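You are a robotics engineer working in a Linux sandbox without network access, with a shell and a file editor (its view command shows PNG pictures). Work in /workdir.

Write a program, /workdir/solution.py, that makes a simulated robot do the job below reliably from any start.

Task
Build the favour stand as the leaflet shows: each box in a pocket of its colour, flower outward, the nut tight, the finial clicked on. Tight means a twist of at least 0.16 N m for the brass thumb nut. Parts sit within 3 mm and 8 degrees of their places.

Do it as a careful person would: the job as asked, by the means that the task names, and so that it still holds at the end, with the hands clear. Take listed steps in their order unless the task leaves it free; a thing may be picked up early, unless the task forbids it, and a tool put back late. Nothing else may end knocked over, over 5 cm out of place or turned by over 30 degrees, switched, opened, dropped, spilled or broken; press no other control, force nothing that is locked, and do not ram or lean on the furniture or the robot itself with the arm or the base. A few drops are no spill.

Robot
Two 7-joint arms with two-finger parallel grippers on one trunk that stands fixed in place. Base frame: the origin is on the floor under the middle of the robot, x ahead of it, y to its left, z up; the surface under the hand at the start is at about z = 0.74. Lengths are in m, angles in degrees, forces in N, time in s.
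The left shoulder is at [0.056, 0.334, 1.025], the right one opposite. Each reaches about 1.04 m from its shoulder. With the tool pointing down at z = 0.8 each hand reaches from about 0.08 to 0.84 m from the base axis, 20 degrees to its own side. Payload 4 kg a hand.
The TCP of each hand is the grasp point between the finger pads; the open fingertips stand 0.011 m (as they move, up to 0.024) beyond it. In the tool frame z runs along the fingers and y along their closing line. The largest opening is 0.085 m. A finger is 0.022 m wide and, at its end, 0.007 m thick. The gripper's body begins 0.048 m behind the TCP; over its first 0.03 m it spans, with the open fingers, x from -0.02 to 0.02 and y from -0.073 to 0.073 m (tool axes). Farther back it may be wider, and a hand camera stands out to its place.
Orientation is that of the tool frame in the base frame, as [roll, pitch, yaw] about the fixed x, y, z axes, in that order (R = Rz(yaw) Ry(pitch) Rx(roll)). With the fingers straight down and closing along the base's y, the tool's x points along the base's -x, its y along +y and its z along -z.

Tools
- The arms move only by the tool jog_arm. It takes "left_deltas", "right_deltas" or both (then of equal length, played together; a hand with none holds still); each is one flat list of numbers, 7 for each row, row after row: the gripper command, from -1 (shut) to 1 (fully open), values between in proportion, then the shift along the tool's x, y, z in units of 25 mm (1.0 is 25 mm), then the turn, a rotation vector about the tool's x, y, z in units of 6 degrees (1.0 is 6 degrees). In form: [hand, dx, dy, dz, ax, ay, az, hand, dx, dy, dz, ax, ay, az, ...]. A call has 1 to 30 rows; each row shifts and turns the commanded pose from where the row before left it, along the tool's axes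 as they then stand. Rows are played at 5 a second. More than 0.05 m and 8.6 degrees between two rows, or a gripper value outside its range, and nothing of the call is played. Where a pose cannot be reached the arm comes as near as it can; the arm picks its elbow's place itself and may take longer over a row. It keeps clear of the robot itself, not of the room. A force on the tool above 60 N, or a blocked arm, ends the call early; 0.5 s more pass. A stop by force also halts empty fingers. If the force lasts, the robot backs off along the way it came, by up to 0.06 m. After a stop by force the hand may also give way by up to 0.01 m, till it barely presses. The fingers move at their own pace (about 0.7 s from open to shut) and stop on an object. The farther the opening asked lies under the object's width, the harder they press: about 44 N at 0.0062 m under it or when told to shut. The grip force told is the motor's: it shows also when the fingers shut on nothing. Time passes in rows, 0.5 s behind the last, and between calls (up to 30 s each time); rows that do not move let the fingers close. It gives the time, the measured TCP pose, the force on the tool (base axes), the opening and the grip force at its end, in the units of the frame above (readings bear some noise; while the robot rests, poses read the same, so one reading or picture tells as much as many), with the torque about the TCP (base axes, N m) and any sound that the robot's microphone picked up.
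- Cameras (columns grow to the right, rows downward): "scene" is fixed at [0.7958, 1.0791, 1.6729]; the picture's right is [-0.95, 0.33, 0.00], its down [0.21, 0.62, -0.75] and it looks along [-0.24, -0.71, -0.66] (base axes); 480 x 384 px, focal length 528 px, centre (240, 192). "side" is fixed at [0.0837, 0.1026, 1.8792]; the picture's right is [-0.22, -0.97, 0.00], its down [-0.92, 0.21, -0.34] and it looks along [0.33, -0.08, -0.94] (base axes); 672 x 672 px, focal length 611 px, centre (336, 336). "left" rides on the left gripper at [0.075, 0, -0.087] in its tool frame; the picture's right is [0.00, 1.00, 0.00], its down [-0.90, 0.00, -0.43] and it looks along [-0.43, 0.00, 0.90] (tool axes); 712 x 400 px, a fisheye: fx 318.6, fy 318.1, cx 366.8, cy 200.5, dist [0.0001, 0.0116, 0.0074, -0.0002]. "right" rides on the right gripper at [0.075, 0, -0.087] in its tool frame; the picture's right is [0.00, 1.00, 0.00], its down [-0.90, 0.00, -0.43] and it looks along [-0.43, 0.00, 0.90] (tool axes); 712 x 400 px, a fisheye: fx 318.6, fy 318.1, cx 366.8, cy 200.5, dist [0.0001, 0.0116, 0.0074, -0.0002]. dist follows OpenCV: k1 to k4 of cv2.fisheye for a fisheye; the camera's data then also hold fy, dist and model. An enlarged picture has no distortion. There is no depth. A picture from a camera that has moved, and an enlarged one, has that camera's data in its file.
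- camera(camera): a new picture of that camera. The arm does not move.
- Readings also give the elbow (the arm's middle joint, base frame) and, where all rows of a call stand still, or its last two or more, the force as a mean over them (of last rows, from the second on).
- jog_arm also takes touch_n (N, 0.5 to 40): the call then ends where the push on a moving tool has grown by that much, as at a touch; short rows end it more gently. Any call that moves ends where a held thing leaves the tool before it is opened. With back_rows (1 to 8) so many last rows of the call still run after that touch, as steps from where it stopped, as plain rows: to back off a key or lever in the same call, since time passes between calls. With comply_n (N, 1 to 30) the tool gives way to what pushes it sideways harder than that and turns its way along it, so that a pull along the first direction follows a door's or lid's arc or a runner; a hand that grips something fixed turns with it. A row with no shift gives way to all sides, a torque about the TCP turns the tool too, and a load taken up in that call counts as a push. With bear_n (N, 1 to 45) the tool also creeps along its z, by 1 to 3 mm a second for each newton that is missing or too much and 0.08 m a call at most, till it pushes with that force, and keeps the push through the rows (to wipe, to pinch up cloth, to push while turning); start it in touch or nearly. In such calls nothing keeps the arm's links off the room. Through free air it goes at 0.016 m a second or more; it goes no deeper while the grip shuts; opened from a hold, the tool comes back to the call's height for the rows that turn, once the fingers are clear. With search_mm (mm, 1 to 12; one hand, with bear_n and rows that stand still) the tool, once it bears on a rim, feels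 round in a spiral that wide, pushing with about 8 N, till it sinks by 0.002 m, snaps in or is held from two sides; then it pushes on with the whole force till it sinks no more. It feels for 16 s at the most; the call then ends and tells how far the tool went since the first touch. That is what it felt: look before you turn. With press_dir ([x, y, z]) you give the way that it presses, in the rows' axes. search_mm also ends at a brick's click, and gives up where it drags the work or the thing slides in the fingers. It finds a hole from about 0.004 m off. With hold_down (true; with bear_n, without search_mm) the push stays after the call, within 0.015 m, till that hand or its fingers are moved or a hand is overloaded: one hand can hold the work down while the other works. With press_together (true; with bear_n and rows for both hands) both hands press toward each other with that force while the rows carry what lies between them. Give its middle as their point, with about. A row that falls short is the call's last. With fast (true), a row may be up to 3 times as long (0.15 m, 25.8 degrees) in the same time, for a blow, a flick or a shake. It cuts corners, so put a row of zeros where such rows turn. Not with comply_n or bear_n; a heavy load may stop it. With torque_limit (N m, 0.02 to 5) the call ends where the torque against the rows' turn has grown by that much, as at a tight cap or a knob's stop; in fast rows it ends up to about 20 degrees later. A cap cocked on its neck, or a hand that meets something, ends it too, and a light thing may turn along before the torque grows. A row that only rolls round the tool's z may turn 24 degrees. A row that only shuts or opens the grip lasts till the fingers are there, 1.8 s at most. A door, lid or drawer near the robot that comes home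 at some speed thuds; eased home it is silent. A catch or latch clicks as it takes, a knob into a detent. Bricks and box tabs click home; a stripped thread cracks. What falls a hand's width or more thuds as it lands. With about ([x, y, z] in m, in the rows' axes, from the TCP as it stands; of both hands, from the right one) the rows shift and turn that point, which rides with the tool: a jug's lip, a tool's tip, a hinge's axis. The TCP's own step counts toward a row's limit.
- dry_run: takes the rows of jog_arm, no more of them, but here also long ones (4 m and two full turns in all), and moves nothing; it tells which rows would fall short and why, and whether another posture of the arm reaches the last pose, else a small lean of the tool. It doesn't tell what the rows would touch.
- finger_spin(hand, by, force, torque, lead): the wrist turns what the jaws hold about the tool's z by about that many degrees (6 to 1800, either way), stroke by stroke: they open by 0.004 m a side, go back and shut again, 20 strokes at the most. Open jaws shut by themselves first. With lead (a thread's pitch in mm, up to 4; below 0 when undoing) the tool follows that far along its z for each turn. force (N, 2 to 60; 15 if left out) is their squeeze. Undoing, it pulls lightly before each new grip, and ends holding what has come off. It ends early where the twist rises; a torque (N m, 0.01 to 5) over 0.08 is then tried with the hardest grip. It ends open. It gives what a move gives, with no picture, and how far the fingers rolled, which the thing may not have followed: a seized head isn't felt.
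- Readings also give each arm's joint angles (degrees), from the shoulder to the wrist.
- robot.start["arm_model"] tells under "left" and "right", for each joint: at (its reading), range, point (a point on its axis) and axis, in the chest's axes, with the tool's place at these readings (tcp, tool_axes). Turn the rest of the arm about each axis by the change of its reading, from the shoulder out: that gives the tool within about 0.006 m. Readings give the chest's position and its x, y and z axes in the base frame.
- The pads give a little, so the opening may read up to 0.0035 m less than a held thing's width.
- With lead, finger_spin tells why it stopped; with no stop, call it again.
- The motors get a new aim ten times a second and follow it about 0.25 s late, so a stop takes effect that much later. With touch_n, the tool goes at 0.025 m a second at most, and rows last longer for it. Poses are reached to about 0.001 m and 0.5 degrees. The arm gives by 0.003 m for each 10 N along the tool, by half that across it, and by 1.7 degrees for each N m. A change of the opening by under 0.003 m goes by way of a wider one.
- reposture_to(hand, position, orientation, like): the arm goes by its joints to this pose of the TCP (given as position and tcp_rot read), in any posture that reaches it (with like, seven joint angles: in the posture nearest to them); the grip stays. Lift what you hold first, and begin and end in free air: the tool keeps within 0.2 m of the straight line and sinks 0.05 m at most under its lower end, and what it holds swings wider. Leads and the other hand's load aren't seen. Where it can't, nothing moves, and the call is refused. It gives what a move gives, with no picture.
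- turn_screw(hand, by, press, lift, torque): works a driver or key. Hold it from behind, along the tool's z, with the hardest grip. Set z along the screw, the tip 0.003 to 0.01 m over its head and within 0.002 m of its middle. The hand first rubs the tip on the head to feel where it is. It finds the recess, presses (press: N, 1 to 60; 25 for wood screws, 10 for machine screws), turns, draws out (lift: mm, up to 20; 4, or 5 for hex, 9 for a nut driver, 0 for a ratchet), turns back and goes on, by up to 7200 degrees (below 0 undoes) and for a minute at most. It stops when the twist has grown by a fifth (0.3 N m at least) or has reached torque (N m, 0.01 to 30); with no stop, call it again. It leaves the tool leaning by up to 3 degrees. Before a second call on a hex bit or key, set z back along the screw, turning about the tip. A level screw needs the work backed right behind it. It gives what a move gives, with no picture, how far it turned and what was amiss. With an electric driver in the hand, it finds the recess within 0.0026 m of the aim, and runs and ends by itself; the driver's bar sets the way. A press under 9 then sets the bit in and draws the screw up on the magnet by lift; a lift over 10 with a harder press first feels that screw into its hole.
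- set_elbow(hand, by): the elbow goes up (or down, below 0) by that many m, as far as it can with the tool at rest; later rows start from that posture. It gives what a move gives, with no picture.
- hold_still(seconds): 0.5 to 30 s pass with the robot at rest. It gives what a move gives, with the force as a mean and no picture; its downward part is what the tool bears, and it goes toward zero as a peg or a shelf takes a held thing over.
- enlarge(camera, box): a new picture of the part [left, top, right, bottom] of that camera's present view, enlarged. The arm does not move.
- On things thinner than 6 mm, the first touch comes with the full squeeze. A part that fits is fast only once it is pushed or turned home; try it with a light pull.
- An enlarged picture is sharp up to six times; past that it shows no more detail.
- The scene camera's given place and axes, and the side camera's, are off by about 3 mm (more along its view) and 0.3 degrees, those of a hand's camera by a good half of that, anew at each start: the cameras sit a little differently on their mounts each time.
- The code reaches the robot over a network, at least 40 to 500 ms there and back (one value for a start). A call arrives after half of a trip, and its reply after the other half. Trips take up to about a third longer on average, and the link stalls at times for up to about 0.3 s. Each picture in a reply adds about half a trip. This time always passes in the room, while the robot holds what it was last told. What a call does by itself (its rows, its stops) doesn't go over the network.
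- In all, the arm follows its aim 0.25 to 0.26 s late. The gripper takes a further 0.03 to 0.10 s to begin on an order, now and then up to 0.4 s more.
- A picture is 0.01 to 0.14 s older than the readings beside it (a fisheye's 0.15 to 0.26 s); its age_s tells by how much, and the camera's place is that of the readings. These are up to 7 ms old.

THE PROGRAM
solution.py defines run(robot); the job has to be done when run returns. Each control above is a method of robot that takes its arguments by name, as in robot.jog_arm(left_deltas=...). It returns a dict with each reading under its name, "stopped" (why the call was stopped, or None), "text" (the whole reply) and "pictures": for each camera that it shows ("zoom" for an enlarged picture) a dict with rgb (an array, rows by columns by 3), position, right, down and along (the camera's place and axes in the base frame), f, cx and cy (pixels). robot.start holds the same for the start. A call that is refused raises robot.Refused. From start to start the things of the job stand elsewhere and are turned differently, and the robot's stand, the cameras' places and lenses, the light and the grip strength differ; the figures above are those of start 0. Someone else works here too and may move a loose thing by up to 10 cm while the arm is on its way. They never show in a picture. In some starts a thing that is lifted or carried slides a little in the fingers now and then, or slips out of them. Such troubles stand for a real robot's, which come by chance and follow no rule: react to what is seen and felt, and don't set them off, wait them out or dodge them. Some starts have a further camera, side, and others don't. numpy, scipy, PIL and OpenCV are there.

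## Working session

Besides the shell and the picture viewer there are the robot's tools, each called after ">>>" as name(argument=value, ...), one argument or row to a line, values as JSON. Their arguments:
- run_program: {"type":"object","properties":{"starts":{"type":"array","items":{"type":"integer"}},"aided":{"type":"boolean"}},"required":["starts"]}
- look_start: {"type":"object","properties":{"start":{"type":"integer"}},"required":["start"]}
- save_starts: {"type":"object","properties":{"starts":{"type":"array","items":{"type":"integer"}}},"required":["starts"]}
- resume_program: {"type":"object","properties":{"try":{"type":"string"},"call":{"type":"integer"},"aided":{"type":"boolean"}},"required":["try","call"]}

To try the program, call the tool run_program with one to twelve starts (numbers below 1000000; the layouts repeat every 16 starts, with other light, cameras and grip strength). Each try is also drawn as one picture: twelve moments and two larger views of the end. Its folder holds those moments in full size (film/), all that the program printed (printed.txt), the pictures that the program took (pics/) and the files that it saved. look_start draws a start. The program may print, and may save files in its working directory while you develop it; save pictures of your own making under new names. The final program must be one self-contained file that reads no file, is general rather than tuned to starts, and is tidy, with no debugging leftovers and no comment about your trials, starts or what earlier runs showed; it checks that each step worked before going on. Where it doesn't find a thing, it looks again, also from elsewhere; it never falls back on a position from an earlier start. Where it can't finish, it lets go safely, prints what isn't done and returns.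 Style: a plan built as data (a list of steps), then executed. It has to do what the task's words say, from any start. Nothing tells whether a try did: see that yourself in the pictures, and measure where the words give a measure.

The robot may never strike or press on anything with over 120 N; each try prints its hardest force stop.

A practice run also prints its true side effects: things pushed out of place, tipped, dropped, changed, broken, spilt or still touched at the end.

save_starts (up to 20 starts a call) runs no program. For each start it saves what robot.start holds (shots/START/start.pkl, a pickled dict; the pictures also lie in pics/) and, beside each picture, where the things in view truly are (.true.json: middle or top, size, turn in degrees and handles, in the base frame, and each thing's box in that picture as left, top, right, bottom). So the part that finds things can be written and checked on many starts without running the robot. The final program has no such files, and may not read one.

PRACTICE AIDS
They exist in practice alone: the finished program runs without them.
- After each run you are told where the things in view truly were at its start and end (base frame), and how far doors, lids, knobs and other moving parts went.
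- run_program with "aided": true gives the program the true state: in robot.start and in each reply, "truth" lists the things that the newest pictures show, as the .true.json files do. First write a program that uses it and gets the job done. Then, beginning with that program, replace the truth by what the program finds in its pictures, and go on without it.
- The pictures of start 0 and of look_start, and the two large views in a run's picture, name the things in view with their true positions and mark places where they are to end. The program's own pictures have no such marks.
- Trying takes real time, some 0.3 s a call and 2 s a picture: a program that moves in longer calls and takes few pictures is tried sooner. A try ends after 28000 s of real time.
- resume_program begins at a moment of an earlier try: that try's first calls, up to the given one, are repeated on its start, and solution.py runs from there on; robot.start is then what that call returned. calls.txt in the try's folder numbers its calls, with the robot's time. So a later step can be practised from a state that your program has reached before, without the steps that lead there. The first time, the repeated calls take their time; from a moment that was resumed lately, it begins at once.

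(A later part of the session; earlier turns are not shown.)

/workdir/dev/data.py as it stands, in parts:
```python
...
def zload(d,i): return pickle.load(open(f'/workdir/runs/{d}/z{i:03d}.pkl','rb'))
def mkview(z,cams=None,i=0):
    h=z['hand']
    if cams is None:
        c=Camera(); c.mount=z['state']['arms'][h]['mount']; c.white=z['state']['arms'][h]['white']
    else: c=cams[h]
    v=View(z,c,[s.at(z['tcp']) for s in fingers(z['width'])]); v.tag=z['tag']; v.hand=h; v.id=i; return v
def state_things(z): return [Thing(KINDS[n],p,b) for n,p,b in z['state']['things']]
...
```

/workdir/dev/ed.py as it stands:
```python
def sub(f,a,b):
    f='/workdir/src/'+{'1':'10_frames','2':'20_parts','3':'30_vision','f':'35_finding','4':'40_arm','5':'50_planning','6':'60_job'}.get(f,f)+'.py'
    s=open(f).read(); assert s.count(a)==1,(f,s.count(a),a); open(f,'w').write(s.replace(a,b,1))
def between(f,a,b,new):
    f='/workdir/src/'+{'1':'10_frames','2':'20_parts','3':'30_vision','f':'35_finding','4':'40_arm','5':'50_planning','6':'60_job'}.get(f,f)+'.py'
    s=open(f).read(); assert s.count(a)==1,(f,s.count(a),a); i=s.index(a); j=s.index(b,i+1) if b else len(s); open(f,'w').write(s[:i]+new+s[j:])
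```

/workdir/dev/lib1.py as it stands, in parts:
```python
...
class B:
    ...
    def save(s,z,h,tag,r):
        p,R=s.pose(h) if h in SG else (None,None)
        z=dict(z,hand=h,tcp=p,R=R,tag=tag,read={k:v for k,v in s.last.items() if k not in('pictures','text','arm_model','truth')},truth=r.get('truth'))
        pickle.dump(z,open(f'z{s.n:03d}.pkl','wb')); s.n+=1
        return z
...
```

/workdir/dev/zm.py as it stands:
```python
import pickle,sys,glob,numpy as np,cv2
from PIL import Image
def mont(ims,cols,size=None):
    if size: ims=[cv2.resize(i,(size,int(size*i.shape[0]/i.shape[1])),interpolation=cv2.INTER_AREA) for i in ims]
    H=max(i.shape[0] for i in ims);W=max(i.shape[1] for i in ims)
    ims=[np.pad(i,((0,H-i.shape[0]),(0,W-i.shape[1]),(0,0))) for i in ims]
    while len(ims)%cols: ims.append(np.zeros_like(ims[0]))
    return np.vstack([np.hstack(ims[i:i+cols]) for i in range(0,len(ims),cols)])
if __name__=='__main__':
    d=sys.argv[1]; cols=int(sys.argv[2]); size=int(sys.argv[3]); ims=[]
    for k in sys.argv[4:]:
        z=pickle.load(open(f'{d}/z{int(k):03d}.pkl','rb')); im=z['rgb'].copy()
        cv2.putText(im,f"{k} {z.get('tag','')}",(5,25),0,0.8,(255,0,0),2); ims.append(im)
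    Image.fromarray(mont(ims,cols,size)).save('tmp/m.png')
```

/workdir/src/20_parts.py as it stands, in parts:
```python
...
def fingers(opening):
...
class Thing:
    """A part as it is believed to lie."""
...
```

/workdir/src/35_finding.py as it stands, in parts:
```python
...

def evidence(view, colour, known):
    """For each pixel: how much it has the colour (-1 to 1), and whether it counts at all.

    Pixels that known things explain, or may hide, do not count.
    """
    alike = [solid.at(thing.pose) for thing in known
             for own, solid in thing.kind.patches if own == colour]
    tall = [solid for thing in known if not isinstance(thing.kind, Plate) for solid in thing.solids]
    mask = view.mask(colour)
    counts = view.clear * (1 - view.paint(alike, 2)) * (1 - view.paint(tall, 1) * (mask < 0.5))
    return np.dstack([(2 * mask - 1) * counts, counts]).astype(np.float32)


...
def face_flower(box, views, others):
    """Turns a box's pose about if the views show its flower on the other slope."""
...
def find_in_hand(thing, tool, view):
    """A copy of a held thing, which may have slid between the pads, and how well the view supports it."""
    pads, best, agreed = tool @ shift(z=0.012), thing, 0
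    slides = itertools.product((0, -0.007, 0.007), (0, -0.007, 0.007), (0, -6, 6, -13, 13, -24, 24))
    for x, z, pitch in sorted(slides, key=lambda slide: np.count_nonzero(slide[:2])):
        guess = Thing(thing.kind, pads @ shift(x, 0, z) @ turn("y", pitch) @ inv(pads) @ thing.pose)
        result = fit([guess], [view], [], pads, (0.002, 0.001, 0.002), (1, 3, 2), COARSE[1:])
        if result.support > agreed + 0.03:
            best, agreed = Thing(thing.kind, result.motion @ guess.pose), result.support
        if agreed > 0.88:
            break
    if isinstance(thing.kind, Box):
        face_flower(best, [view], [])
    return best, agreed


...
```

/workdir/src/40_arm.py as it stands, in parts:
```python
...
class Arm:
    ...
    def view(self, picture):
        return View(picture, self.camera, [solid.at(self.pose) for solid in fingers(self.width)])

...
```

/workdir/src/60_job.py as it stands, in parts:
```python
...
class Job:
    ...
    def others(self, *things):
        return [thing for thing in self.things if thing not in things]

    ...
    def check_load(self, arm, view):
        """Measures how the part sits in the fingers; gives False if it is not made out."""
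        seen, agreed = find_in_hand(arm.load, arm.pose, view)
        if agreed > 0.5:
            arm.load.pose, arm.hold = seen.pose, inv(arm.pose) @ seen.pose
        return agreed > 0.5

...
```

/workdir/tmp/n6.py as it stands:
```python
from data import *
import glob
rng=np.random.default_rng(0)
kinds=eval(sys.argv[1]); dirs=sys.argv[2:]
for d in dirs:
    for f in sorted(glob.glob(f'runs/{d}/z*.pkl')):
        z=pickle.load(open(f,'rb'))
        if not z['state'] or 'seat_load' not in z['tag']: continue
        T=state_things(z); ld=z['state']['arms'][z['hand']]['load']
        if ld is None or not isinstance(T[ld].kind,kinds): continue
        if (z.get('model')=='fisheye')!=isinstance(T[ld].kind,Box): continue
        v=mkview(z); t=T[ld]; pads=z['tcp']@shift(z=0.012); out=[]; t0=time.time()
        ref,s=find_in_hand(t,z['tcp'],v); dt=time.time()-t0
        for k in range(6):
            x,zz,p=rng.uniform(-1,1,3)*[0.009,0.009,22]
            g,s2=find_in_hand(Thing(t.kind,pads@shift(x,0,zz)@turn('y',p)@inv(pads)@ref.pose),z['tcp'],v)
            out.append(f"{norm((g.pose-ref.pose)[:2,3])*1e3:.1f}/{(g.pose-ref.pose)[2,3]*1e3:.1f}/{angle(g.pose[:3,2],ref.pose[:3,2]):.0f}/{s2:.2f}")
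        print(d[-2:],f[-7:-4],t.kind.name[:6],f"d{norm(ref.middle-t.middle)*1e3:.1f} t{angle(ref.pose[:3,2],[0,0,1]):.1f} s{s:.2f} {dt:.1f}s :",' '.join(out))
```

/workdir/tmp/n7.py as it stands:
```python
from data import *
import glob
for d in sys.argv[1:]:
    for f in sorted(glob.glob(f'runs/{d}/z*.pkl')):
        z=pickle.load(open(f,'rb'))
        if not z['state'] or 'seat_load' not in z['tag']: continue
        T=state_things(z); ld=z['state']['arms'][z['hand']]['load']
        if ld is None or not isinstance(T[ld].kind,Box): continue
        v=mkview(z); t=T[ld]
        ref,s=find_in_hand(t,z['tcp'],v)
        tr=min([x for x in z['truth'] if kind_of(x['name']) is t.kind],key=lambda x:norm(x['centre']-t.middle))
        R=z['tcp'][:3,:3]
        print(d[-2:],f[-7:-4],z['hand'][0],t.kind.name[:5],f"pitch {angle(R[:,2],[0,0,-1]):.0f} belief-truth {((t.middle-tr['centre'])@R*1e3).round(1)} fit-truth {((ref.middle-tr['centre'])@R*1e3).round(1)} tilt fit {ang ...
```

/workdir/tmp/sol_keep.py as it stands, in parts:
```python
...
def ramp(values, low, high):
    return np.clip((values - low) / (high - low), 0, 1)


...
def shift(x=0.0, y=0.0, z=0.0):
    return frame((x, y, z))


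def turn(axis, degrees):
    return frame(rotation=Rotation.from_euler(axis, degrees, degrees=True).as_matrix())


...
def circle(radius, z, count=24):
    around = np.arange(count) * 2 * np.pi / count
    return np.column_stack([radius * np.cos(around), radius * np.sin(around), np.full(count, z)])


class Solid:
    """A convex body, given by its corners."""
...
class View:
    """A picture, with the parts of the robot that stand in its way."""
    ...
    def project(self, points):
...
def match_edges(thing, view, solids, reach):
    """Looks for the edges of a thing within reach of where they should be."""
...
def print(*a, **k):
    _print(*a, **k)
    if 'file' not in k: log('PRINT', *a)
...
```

View /workdir/tmp/m.png

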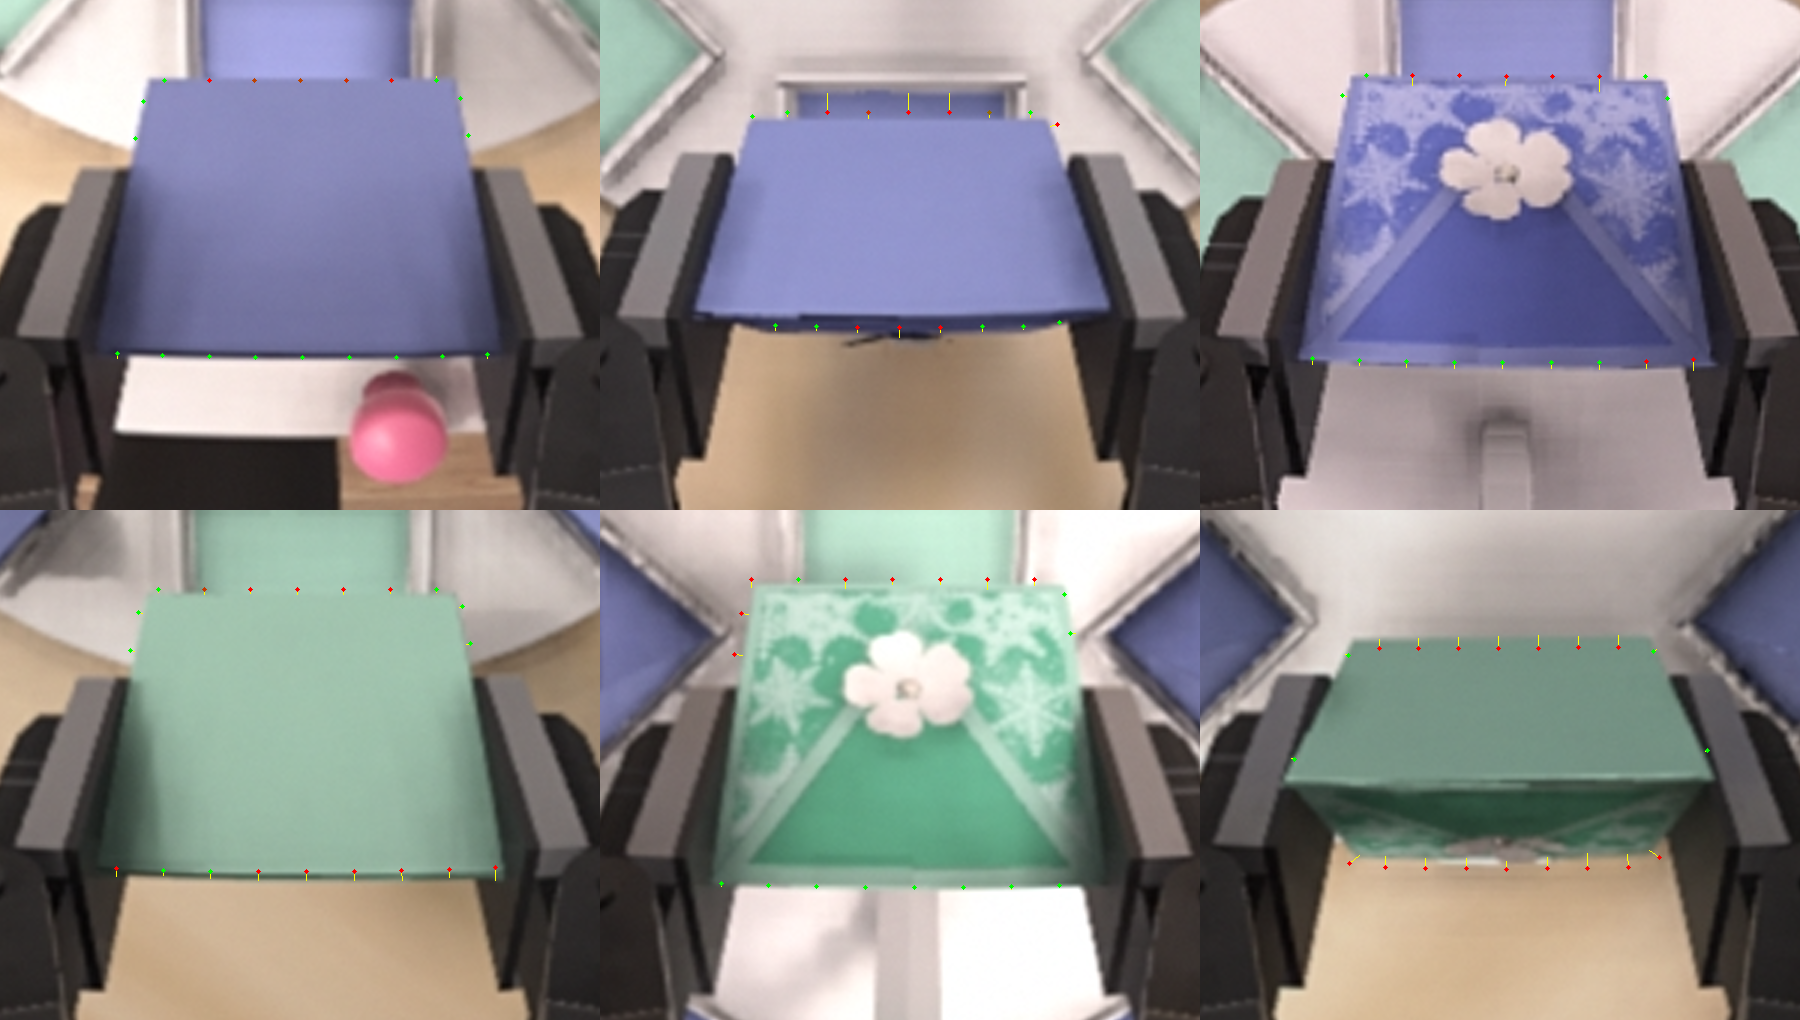

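```bash
cd /workdir; cat > tmp/ed2.py <<'E'
from ed import *
sub('4','''        return View(picture, self.camera, [solid.at(self.pose) for solid in fingers(self.width)])''',
'''        gap = self.width + 0.005 * bool(self.load)  # the pads do not hide the sides that they touch
        return View(picture, self.camera, [solid.at(self.pose) for solid in fingers(gap)])''')
between('f','''        if result.support > agreed + 0.03:
            best, agreed = Thing''','''    if isinstance(thing.kind, Box):
        face_flower(best''','''        if result.support > agreed + 0.06:
            best, agreed = Thing(thing.kind, result.motion @ guess.pose), result.support
        if agreed > 0.9:
            break
''')
E
dev/py tmp/ed2.py; sed -i "s/fingers(z\['width'\])\]); v.tag/fingers(z['width']+0.005*bool(z['state'] and z['state']['arms'][h]['load'] is not None))]); v.tag/" dev/data.py;  dev/py tmp/n7.py 015_start0 015_start1 015_start3 | cut -c1-20,48-;  dev/py tmp/n6.py Box 015_start3; dev/py tmp/n6.py Nut 015_start0 015_start1
```

```text
t0 023 l blue  pitch6] fit-truth [0.1 0.9 0.9] tilt fit 0.5 true 0 s0.88
t0 026 l blue  pitch-0.1] fit-truth [ 1.5 -0.2 -1. ] tilt fit 1.6 true 0 s0.92
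t0 029 l blue  pitch-0. ] fit-truth [ 0.1 -0.8  0. ] tilt fit 0.6 true 0 s0.92
t0 032 l blue  pitch ] fit-truth [ 0.3 -0.8 -1. ] tilt fit 1.6 true 0 s0.84
t0 035 r mint  pitch-0. ] fit-truth [ 0.4 -0.3 -0.8] tilt fit 2.4 true 0 s0.88
t0 038 l mint  pitch5] fit-truth [-0.1  0.7  0.1] tilt fit 1.1 true 0 s0.85
t0 041 l mint  pitch-0.7] fit-truth [ 0.1 -0.4 -1.2] tilt fit 0.7 true 1 s0.79
t0 044 l mint  pitch  0.2] fit-truth [-1.1  0.2  1.1] tilt fit 2.4 true 2 s0.98
t1 023 l blue  pitch 0.3] fit-truth [-0.3  0.2 -0.3] tilt fit 0.3 true 0 s0.83
t1 026 r blue  pitch -0.2] fit-truth [-0.8  0.4 -1. ] tilt fit 0.5 true 1 s0.75
t1 029 l blue  pitch 0.7] fit-truth [ 1.8  0.4 -1.7] tilt fit 2.7 true 0 s0.90
t1 032 l blue  pitch 0.2] fit-truth [-0.3  0.1 -7.4] tilt fit 11.3 true 1 s0.78
t1 035 r mint  pitch 0.3] fit-truth [-0.3 -0.6 -0.2] tilt fit 0.0 true 0 s0.82
t1 038 l mint  pitch 0.5] fit-truth [0.4 0.3 0.6] tilt fit 1.3 true 1 s1.00
t1 041 r mint  pitch-0.3] fit-truth [ 0.2 -0.2 -0.4] tilt fit 1.3 true 0 s0.90
t1 044 l mint  pitch -0.6] fit-truth [-0.9  0.5  0.7] tilt fit 1.2 true 1 s0.99
t3 023 l blue  pitch-0.3] fit-truth [ 2.7  0.5 -3.3] tilt fit 3.9 true 1 s0.85
t3 026 l blue  pitch-1.8] fit-truth [-0.7 -0.9 -0.1] tilt fit 2.4 true 2 s0.89
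t3 029 l blue  pitch 0. ] fit-truth [ 0.5  0.  -0.6] tilt fit 0.1 true 0 s0.84
t3 032 l blue  pitch-0.2] fit-truth [-0.   1.  -0.2] tilt fit 0.5 true 2 s0.95
t3 035 r mint  pitch 0.1] fit-truth [-1. -0. -0.] tilt fit 1.1 true 0 s0.93
t3 038 l mint  pitch 0.6] fit-truth [-2.2 -0.3  0.3] tilt fit 0.9 true 0 s1.00
t3 041 l mint  pitch 0.2] fit-truth [-1.7 -1.   0. ] tilt fit 0.2 true 0 s0.92
t3 044 l mint  pitch-0.3] fit-truth [-2.2 -0.   1. ] tilt fit 0.3 true 1 s0.83
t3 023 blue b d3.3 t3.9 s0.85 0.3s : 0.5/-0.7/0/0.89 2.0/-5.8/4/0.86 0.7/-1.0/0/0.89 0.6/-1.5/1/0.85 0.2/-0.1/0/0.85 2.1/-4.5/2/0.83
t3 026 blue b d1.8 t2.4 s0.89 0.3s : 0.6/-1.3/1/0.89 1.0/-2.6/2/0.84 0.5/-0.8/0/0.92 0.1/-0.5/0/0.87 0.6/1.7/1/0.89 0.5/1.5/1/0.88
t3 029 blue b d0.9 t0.1 s0.84 0.3s : 0.4/-2.9/2/0.81 0.3/-0.1/0/0.84 0.4/1.7/1/0.84 0.9/2.3/1/0.81 0.7/-3.0/2/0.81 0.8/-1.1/1/0.84
t3 032 blue b d1.3 t0.5 s0.95 0.0s : 0.7/1.5/2/0.93 1.0/1.8/1/0.95 0.7/2.0/3/0.89 0.2/0.0/1/0.98 1.1/-1.9/1/0.94 0.7/-2.6/4/0.90
t3 035 mint b d0.3 t1.1 s0.93 0.0s : 0.8/-1.7/1/0.93 0.2/-2.1/3/0.92 0.5/0.4/0/0.93 0.1/-0.7/1/0.93 0.4/-1.5/1/0.93 1.4/2.5/1/0.90
t3 038 mint b d1.4 t0.9 s1.00 0.0s : 0.8/1.6/2/1.00 0.8/-2.4/3/0.98 1.2/-2.4/2/0.98 0.5/1.3/2/1.00 0.4/1.0/1/1.00 0.1/-0.9/2/0.99
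t3 041 mint b d0.9 t0.2 s0.92 0.0s : 0.6/-1.8/1/0.93 0.8/-1.5/0/0.92 0.2/-0.2/1/0.92 0.8/-1.7/0/0.92 0.2/-0.5/1/0.92 0.1/1.0/1/0.92
t3 044 mint b d2.0 t0.3 s0.83 0.3s : 1.3/4.6/4/0.83 0.1/0.0/0/0.80 0.9/2.4/2/0.80 0.1/-0.6/1/0.84 1.3/2.6/1/0.81 0.3/1.0/1/0.79
t0 077 nut d2.0 t2.0 s0.96 0.0s : 1.8/-1.3/12/0.96 0.7/0.9/3/0.96 0.1/-0.2/0/1.00 2.6/-1.9/21/0.95 0.3/0.7/0/0.96 0.5/-0.7/1/1.00
t0 079 nut d0.5 t4.4 s0.99 0.0s : 1.7/-1.9/12/0.95 0.2/0.2/2/0.99 1.2/1.9/6/0.95 0.1/0.0/1/0.99 0.9/-0.9/7/0.95 0.1/-0.2/1/0.99
t0 081 nut d0.9 t4.0 s0.99 0.0s : 0.9/1.3/5/0.99 0.3/-0.5/1/0.99 0.1/0.2/0/0.99 0.9/1.7/4/0.99 0.2/0.4/3/0.99 2.0/-2.5/13/0.91
t1 063 nut d2.5 t0.5 s0.96 0.0s : 2.6/3.2/8/0.96 1.0/-1.0/7/0.93 1.2/-0.9/6/0.93 2.5/3.1/7/0.96 1.3/-1.7/2/0.96 1.9/2.3/6/0.96
```

```bash
cd /workdir; cat > tmp/ed2.py <<'E'
from ed import *
between('f','def find_in_hand','def identify','''def find_in_hand(thing, tool, view):
    """A copy of a held thing, which may have slid between the pads, and how well the view supports it."""
    pads = tool @ shift(z=0.012)

    def fitted(pose, shifts, pitch, reaches):
        guess = Thing(thing.kind, pose)
        result = fit([guess], [view], [], pads, (shifts, 0.001, shifts), (1, pitch, 2), reaches)
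        return Thing(thing.kind, result.motion @ pose), result.support

    seen, agreed = fitted(thing.pose, 0.0015, 3, COARSE[1:])
    if agreed < 0.85:
        slides = itertools.product((0, -0.007, 0.007), (0, -0.007, 0.007), (0, -6, 6, -13, 13, -24, 24))
        slid = max((fitted(pads @ shift(x, 0, z) @ turn("y", pitch) @ inv(pads) @ thing.pose,
                           0.002, 4, COARSE[1:]) for x, z, pitch in slides), key=itemgetter(1))
        if slid[1] > agreed + 0.13:
            seen, agreed = slid
    if isinstance(thing.kind, Box):
        face_flower(seen, [view], [])
        return seen, agreed
    return fitted(seen.pose, 0.004, 12, (0.002, 0.001, 0.0005, 0.0003))


''')
E
dev/py tmp/ed2.py;   dev/py tmp/n7.py 015_start0 015_start1 015_start3 | cut -c1-16,54- | awk 'NR%2==0';  dev/py tmp/n6.py Box 015_start3; dev/py tmp/n6.py "(Tube,Nut)" 015_start0 015_start1 015_start3
```

```text
t0 026 l blue  pfit-truth [ 0.6 -0.2  0.3] tilt fit 1.3 true 0 s0.90
t0 032 l blue  p-truth [-1.  -1.1  0.7] tilt fit 0.9 true 0 s0.81
t0 038 l mint  p-truth [-0.1  0.7  0.1] tilt fit 1.0 true 0 s0.85
t0 044 l mint  p fit-truth [-1.   0.2  1. ] tilt fit 2.4 true 2 s0.98
t1 026 r blue  p fit-truth [-0.9  0.3 -0.8] tilt fit 0.3 true 1 s0.82
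t1 032 l blue  pfit-truth [-0.3  0.1 -8.3] tilt fit 12.6 true 1 s0.83
t1 038 l mint  pfit-truth [0.4 0.3 0.5] tilt fit 1.3 true 1 s0.99
t1 044 l mint  p fit-truth [-0.9  0.6  0.6] tilt fit 1.4 true 1 s0.99
t3 026 l blue  pfit-truth [-0.5 -0.9 -0.4] tilt fit 2.6 true 2 s0.89
t3 032 l blue  pfit-truth [ 0.   1.  -0.3] tilt fit 0.4 true 2 s0.95
t3 038 l mint  pfit-truth [-2.2 -0.3  0.2] tilt fit 0.9 true 0 s1.00
t3 044 l mint  pfit-truth [-1.1  0.1 -0.6] tilt fit 1.1 true 1 s0.77
t3 023 blue b d0.6 t2.1 s0.79 0.3s : 4.7/10.6/17/0.75 1.2/-2.3/1/0.87 0.5/-1.1/1/0.83 0.8/-1.8/1/0.87 0.9/1.9/1/0.86 1.8/-4.3/3/0.75
t3 026 blue b d1.5 t2.6 s0.89 0.0s : 0.6/-1.1/0/0.92 1.4/-3.4/2/0.85 0.2/-0.6/1/0.87 0.2/-0.4/0/0.89 0.5/-1.0/0/0.92 0.6/1.8/1/0.89
t3 029 blue b d0.7 t0.2 s0.84 0.3s : 0.3/-0.3/1/0.84 0.4/-0.5/0/0.84 0.5/2.0/1/0.84 1.3/3.3/1/0.78 0.2/-0.5/1/0.85 0.4/1.3/1/0.84
t3 032 blue b d1.3 t0.4 s0.95 0.0s : 0.7/1.6/2/0.95 0.4/-0.2/0/0.98 0.3/-0.3/0/0.95 0.6/0.7/0/0.95 1.6/-2.8/2/0.93 0.8/-2.9/4/0.90
t3 035 mint b d0.3 t1.1 s0.93 0.0s : 1.1/-2.7/1/0.92 0.2/-2.2/3/0.92 0.9/1.0/0/0.90 0.1/-0.6/1/0.93 0.6/-2.1/2/0.92 2.3/4.4/2/0.82
t3 038 mint b d1.4 t0.9 s1.00 0.0s : 0.7/1.3/1/1.00 0.2/-0.2/0/1.00 0.2/-0.3/0/1.00 0.7/1.7/2/1.00 0.3/0.7/1/1.00 0.1/-0.7/2/0.95
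t3 041 mint b d0.9 t0.2 s0.93 0.0s : 1.0/-2.9/1/0.93 1.3/-4.4/2/0.93 0.6/-2.0/1/0.93 1.2/-3.7/2/0.93 0.2/-0.4/1/0.92 0.2/1.3/1/0.92
t3 044 mint b d0.8 t1.1 s0.77 0.3s : 1.7/5.7/8/0.72 0.6/-1.4/1/0.80 0.5/1.9/2/0.83 0.9/-2.3/1/0.83 1.2/2.8/2/0.83 1.0/2.5/2/0.83
t0 063 long p d2.6 t0.2 s0.99 0.0s : 0.0/-0.0/0/0.99 0.0/-0.0/0/0.99 0.0/0.0/0/0.99 0.0/-0.0/0/0.99 0.0/-0.0/0/0.99 0.0/-0.0/0/0.99
t0 072 short  d1.2 t0.4 s1.00 0.0s : 0.0/0.0/0/0.99 0.0/0.0/0/0.99 0.0/0.0/0/0.99 0.0/0.0/0/1.00 0.0/0.0/0/1.00 0.0/0.0/0/1.00
t0 077 nut d2.5 t0.6 s0.94 0.0s : 0.1/0.1/0/0.93 0.2/-0.2/1/0.94 0.0/0.1/0/0.94 0.3/0.4/1/0.95 0.1/0.1/0/0.93 0.3/-0.3/1/0.95
t0 079 nut d1.0 t7.1 s0.95 0.0s : 0.1/0.1/0/0.94 0.6/-0.5/3/0.90 0.0/0.1/0/0.95 0.1/0.2/1/0.94 0.1/-0.2/1/0.95 0.1/0.2/0/0.94
t0 081 nut d0.5 t6.8 s0.95 0.0s : 0.0/0.0/0/0.95 0.1/0.2/0/0.94 0.1/0.1/0/0.95 0.1/0.2/0/0.94 0.1/0.1/0/0.95 0.1/0.1/0/0.94
t1 049 long p d1.9 t0.4 s0.97 0.0s : 0.0/0.0/0/0.97 0.0/0.0/0/0.97 0.0/-0.0/0/0.97 0.0/0.0/0/0.97 0.0/0.0/0/0.97 0.0/-0.0/0/0.97
t1 058 short  d1.8 t0.4 s0.99 0.0s : 0.0/0.0/0/0.99 0.0/0.0/0/0.99 0.0/0.0/0/0.99 0.0/0.0/0/0.99 0.0/0.0/0/0.99 0.0/0.0/0/0.99
t1 063 nut d0.8 t5.3 s0.98 0.0s : 0.1/-0.1/1/0.99 0.1/-0.1/1/0.99 0.1/-0.1/1/0.99 0.1/-0.1/1/0.99 0.0/-0.1/0/0.97 0.1/-0.1/0/0.98
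t3 049 long p d2.2 t0.9 s0.96 0.0s : 0.0/-0.0/0/0.96 0.0/0.0/0/0.96 0.0/-0.0/0/0.96 0.0/-0.0/0/0.96 0.0/0.0/0/0.96 0.0/0.0/0/0.96
t3 058 short  d2.4 t0.2 s0.95 0.0s : 0.0/0.0/0/0.95 0.0/0.0/0/0.95 0.0/0.0/0/0.95 2.9/0.6/4/0.99 0.0/0.0/0/0.95 0.0/0.0/0/0.95
t3 060 short  d1.1 t1.9 s0.93 0.0s : 0.0/0.0/0/0.93 0.0/-0.0/0/0.93 0.0/-0.0/0/0.93 0.0/0.0/0/0.93 10.3/0.2/15/0.78 0.0/0.0/0/0.93
t3 065 nut d2.6 t2.5 s0.93 0.0s : 1.1/1.3/2/0.97 0.8/-0.8/2/0.93 1.3/1.5/3/0.96 1.1/1.3/2/0.96 0.9/1.0/2/0.94 1.0/1.2/2/0.93
t3 067 nut d1.5 t4.1 s0.92 0.0s : 0.5/0.8/1/0.92 0.3/0.5/1/0.92 2.8/-2.3/20/0.85 0.1/-0.2/1/0.92 1.4/2.2/4/0.95 1.3/2.1/4/0.94
t3 069 nut d0.7 t5.0 s0.93 0.0s : 0.1/0.2/0/0.93 0.9/1.5/2/0.94 0.3/0.5/1/0.92 0.3/0.6/1/0.92 0.5/-0.6/2/0.92 0.4/0.8/1/0.93
```

```bash
cd /workdir; cat > tmp/ed2.py <<'E'
from ed import *
sub('f','''def find_in_hand(thing, tool, view):
    """A copy of a held thing, which may have slid between the pads, and how well the view supports it."""
    pads = tool @ shift(z=0.012)
''','''def find_in_hand(thing, tool, view, others):
    """A copy of a held thing, which may have slid between the pads, and how well the view supports it."""
    pads = tool @ shift(z=0.012)
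    # Its edges cannot be made out in front of its own colour.
    for patch in patches_of(others, thing.kind.colour):
        view.screen.append(Solid(view.eye + 0.05 * (patch.corners - view.eye) / norm(patch.centre - view.eye)))
''')
sub('f','''    alike = [solid.at(thing.pose) for thing in known
             for own, solid in thing.kind.patches if own == colour]
''','''    alike = patches_of(known, colour)
''')
sub('f','''def evidence(''','''def patches_of(things, colour):
    return [solid.at(thing.pose) for thing in things for own, solid in thing.kind.patches if own == colour]


def evidence(''')
sub('6','find_in_hand(arm.load, arm.pose, view)','find_in_hand(arm.load, arm.pose, view, self.others(arm.load))')
E
dev/py tmp/ed2.py; sed -i "s/z\['tcp'\],v)/z['tcp'],mkview(z),[o for o in T if o is not t])/" tmp/n6.py tmp/n7.py;  dev/py tmp/n7.py 015_start0 015_start1 015_start3 | cut -c1-16,54- ;  dev/py tmp/n6.py Box 015_start3; dev/py tmp/n6.py "(Tube,Tier)" 015_start3
```

```text
t0 023 l blue  p-truth [0.4 0.9 0.3] tilt fit 1.1 true 0 s1.00
t0 026 l blue  pfit-truth [ 0.6 -0.2  0.3] tilt fit 1.5 true 0 s0.96
t0 029 l blue  pfit-truth [-0.  -0.8  0. ] tilt fit 0.9 true 0 s0.95
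t0 032 l blue  p-truth [-0.5 -0.8  0.1] tilt fit 1.3 true 0 s0.84
t0 035 r mint  pfit-truth [-0.1 -0.2 -0.1] tilt fit 1.6 true 0 s0.87
t0 038 l mint  p-truth [-0.1  0.7  0.1] tilt fit 1.1 true 0 s0.96
t0 041 l mint  pfit-truth [ 0.1 -0.4 -1.1] tilt fit 0.7 true 1 s0.96
t0 044 l mint  p fit-truth [-1.   0.2  1. ] tilt fit 2.4 true 2 s0.98
t1 023 l blue  pfit-truth [-0.4  0.2 -0.1] tilt fit 0.2 true 0 s0.96
t1 026 r blue  p fit-truth [ 0.1  0.4 -1.4] tilt fit 0.4 true 1 s0.86
t1 029 l blue  pfit-truth [ 1.9  0.4 -1.9] tilt fit 2.7 true 0 s0.95
t1 032 l blue  pfit-truth [ 0.6  0.1 -8. ] tilt fit 10.0 true 1 s1.00
t1 035 r mint  pfit-truth [-0.4 -0.6 -0.1] tilt fit 0.3 true 0 s1.00
t1 038 l mint  pfit-truth [0.4 0.3 0.5] tilt fit 1.3 true 1 s0.99
t1 041 r mint  pfit-truth [ 0.2 -0.2 -0.7] tilt fit 1.9 true 0 s0.88
t1 044 l mint  p fit-truth [-0.9  0.6  0.6] tilt fit 1.4 true 1 s0.99
t3 023 l blue  pfit-truth [ 0.8  0.3 -0.4] tilt fit 2.2 true 1 s0.84
t3 026 l blue  pfit-truth [-0.4 -0.8 -0.7] tilt fit 2.9 true 2 s0.90
t3 029 l blue  pfit-truth [ 0.4  0.1 -0.5] tilt fit 0.2 true 0 s1.00
t3 032 l blue  pfit-truth [ 0.1  1.  -0.2] tilt fit 0.6 true 2 s0.94
t3 035 r mint  pfit-truth [-1. -0. -0.] tilt fit 1.2 true 0 s1.00
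t3 038 l mint  pfit-truth [-2.2 -0.3  0.2] tilt fit 0.9 true 0 s1.00
t3 041 l mint  pfit-truth [-1.6 -1.  -0. ] tilt fit 0.2 true 0 s1.00
t3 044 l mint  pfit-truth [-1.1  0.1 -0.7] tilt fit 1.2 true 1 s0.91
t3 023 blue b d0.5 t2.2 s0.84 0.3s : 0.9/-1.6/1/0.94 0.1/-2.4/3/0.94 0.4/-1.2/1/0.89 0.8/2.4/2/0.98 0.9/2.0/1/0.94 0.2/-1.3/1/0.94
t3 026 blue b d1.2 t2.9 s0.90 0.0s : 0.8/-1.2/0/0.98 1.3/-3.6/2/0.88 0.6/-1.3/1/0.98 1.8/-0.9/3/0.85 4.1/6.4/11/0.91 0.6/1.8/1/0.96
t3 029 blue b d0.7 t0.2 s1.00 0.0s : 0.2/-0.2/1/1.00 1.8/0.4/3/0.95 1.8/3.1/5/0.95 1.3/3.3/1/0.91 1.6/-3.6/1/1.00 1.0/-1.1/1/1.00
t3 032 blue b d1.2 t0.6 s0.94 0.0s : 0.1/1.8/3/0.93 0.8/0.4/1/0.94 0.1/0.6/1/0.95 0.9/0.5/0/0.94 1.6/-2.8/2/0.93 0.4/0.0/1/0.97
t3 035 mint b d0.3 t1.2 s1.00 0.0s : 0.6/-3.2/3/0.99 0.6/-1.5/1/1.00 0.6/1.2/1/1.00 2.4/-1.8/5/0.94 2.3/-3.3/7/0.86 2.4/4.4/2/0.86
t3 038 mint b d1.4 t0.9 s1.00 0.0s : 0.7/1.3/1/1.00 0.2/-0.2/0/1.00 0.1/-0.3/0/1.00 0.7/1.7/2/1.00 0.3/0.7/1/1.00 0.1/-0.7/2/0.95
t3 041 mint b d0.9 t0.2 s1.00 0.0s : 0.9/-3.0/1/1.00 0.8/-1.7/0/1.00 1.8/-0.8/3/0.91 0.8/-1.9/0/1.00 0.5/-0.5/1/1.00 3.3/4.7/8/0.91
t3 044 mint b d0.8 t1.2 s0.91 0.0s : 2.7/6.6/11/0.87 0.7/-1.4/1/0.94 0.5/2.0/2/1.00 0.4/-2.5/2/0.97 1.2/2.8/2/1.00 1.0/2.5/2/1.00
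t3 049 long p d2.2 t0.9 s0.96 0.1s : 0.0/-0.0/0/0.96 0.0/-0.0/0/0.96 0.0/-0.0/0/0.96 0.0/0.0/0/0.96 0.0/0.0/0/0.96 0.0/-0.0/0/0.96
t3 053 upper  d0.5 t0.9 s1.00 0.0s : 0.0/0.0/0/1.00 0.0/-0.1/0/1.00 0.0/-0.0/0/1.00 0.0/0.0/0/1.00 0.0/0.0/0/1.00 0.0/0.0/0/1.00
t3 058 short  d2.2 t0.2 s1.00 0.0s : 7.5/1.4/12/0.92 0.2/-0.0/0/0.99 0.1/-0.0/0/1.00 0.0/0.0/0/1.00 7.6/1.3/12/0.94 2.7/0.6/4/1.00
t3 060 short  d0.9 t1.8 s0.97 0.0s : 0.0/0.0/0/0.97 0.0/0.1/0/0.97 0.0/0.1/0/0.97 0.0/-0.0/0/0.97 0.0/-0.1/0/0.97 0.0/-0.0/0/0.97
```

```bash
cd /workdir; cat > tmp/n8.py <<'E'
from data import *
from zm import mont
from PIL import Image
ims=[]
for d,i in (('015_start1',32),('015_start0',32),('015_start3',23)):
  for mode in (0,1):
    z=zload(d,i); T=state_things(z); t=T[z['state']['arms'][z['hand']]['load']]; v=mkview(z)
    g,s=find_in_hand(t,z['tcp'],v,[o for o in T if o is not t])
    if not mode:
        r=fit([t],[v],[],z['tcp']@shift(z=.012),(.0015,.001,.0015),(1,3,2),COARSE[1:]); g=Thing(t.kind,r.motion@t.pose); s=r.support
    t=g
    c=v.project(t.middle).astype(int); S=3
    im=cv2.resize(v.picture['rgb'],None,fx=S,fy=S,interpolation=cv2.INTER_CUBIC)
    m=match_edges(t,v,[],0.001); ok=(abs(m.offsets)<np.hypot(1.2*m.pixel,0.0007))*ramp(m.contrast,0.15,0.45); print(s,len(ok),m.contrast.round(2),(m.offsets*1e3).round(1))
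    for p,q,o in zip((v.project(m.points)+.5)*S,(v.project(m.points+m.normals*m.offsets[:,None])+.5)*S,ok):
        cv2.line(im,tuple(p.astype(int)),tuple(q.astype(int)),(255,255,0),1); cv2.circle(im,tuple(p.astype(int)),3,(int(255*(1-o)),int(255*o),0),-1)
    ims.append(im[max(0,(c[1]-75)*S):(c[1]+75)*S,(c[0]-90)*S:(c[0]+90)*S])
Image.fromarray(mont(ims[::2]+ims[1::2],3)).save('tmp/m.png')
E
dev/py tmp/n8.py | head -4
```

```text
0.8137691208843951 23 [0.98 0.87 0.88 0.93 0.94 0.97 1.   1.03 0.95 0.37 0.78 0.97 0.94 0.96 0.96 0.92 0.84 0.93 0.9  1.01 0.93 0.86 0.66] [ 0.2  0.1  0.1  0.  -0.1 -0.1  0.   0.   0.4 -0.4  1.4  0.9  0.3 -0.2 -0.3 -0.   0.1 -0.3 -0.4  0.1  0.7  1.   1.4]
0.9962569366774399 22 [0.66 0.87 0.9  0.87 0.91 0.97 0.99 1.03 1.04 0.58 0.88 0.98 1.01 0.97 0.9  0.44 0.9  0.87 0.98 0.94 0.88 0.81] [ 0.  -0.1  0.  -0.  -0.1 -0.1 -0.1  0.1 -0.   0.1  0.1 -0.  -0.1 -0.1 -0.4  0.2  0.1 -0.3 -0.2 -0.  -0.1  0.1]
0.8438120854893458 21 [1.1  1.11 1.11 1.1  1.08 1.12 1.11 1.15 0.57 0.43 0.74 0.89 0.96 0.9  0.96 0.85 0.99 0.92 0.74 0.39 0.39] [ 0.  -0.   0.   0.1  0.1  0.   0.1 -0.1  0.4 -0.9  1.   0.1 -0.4 -0.6 -0.5  0.  -0.2  0.3  1.   0.   0.2]
0.8438120854893458 21 [1.1  1.11 1.11 1.1  1.08 1.12 1.11 1.15 0.57 0.43 0.74 0.89 0.96 0.9  0.96 0.85 0.99 0.92 0.74 0.39 0.39] [ 0.  -0.   0.   0.1  0.1  0.   0.1 -0.1  0.4 -0.9  1.   0.1 -0.4 -0.6 -0.5  0.  -0.2  0.3  1.   0.   0.2]
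```

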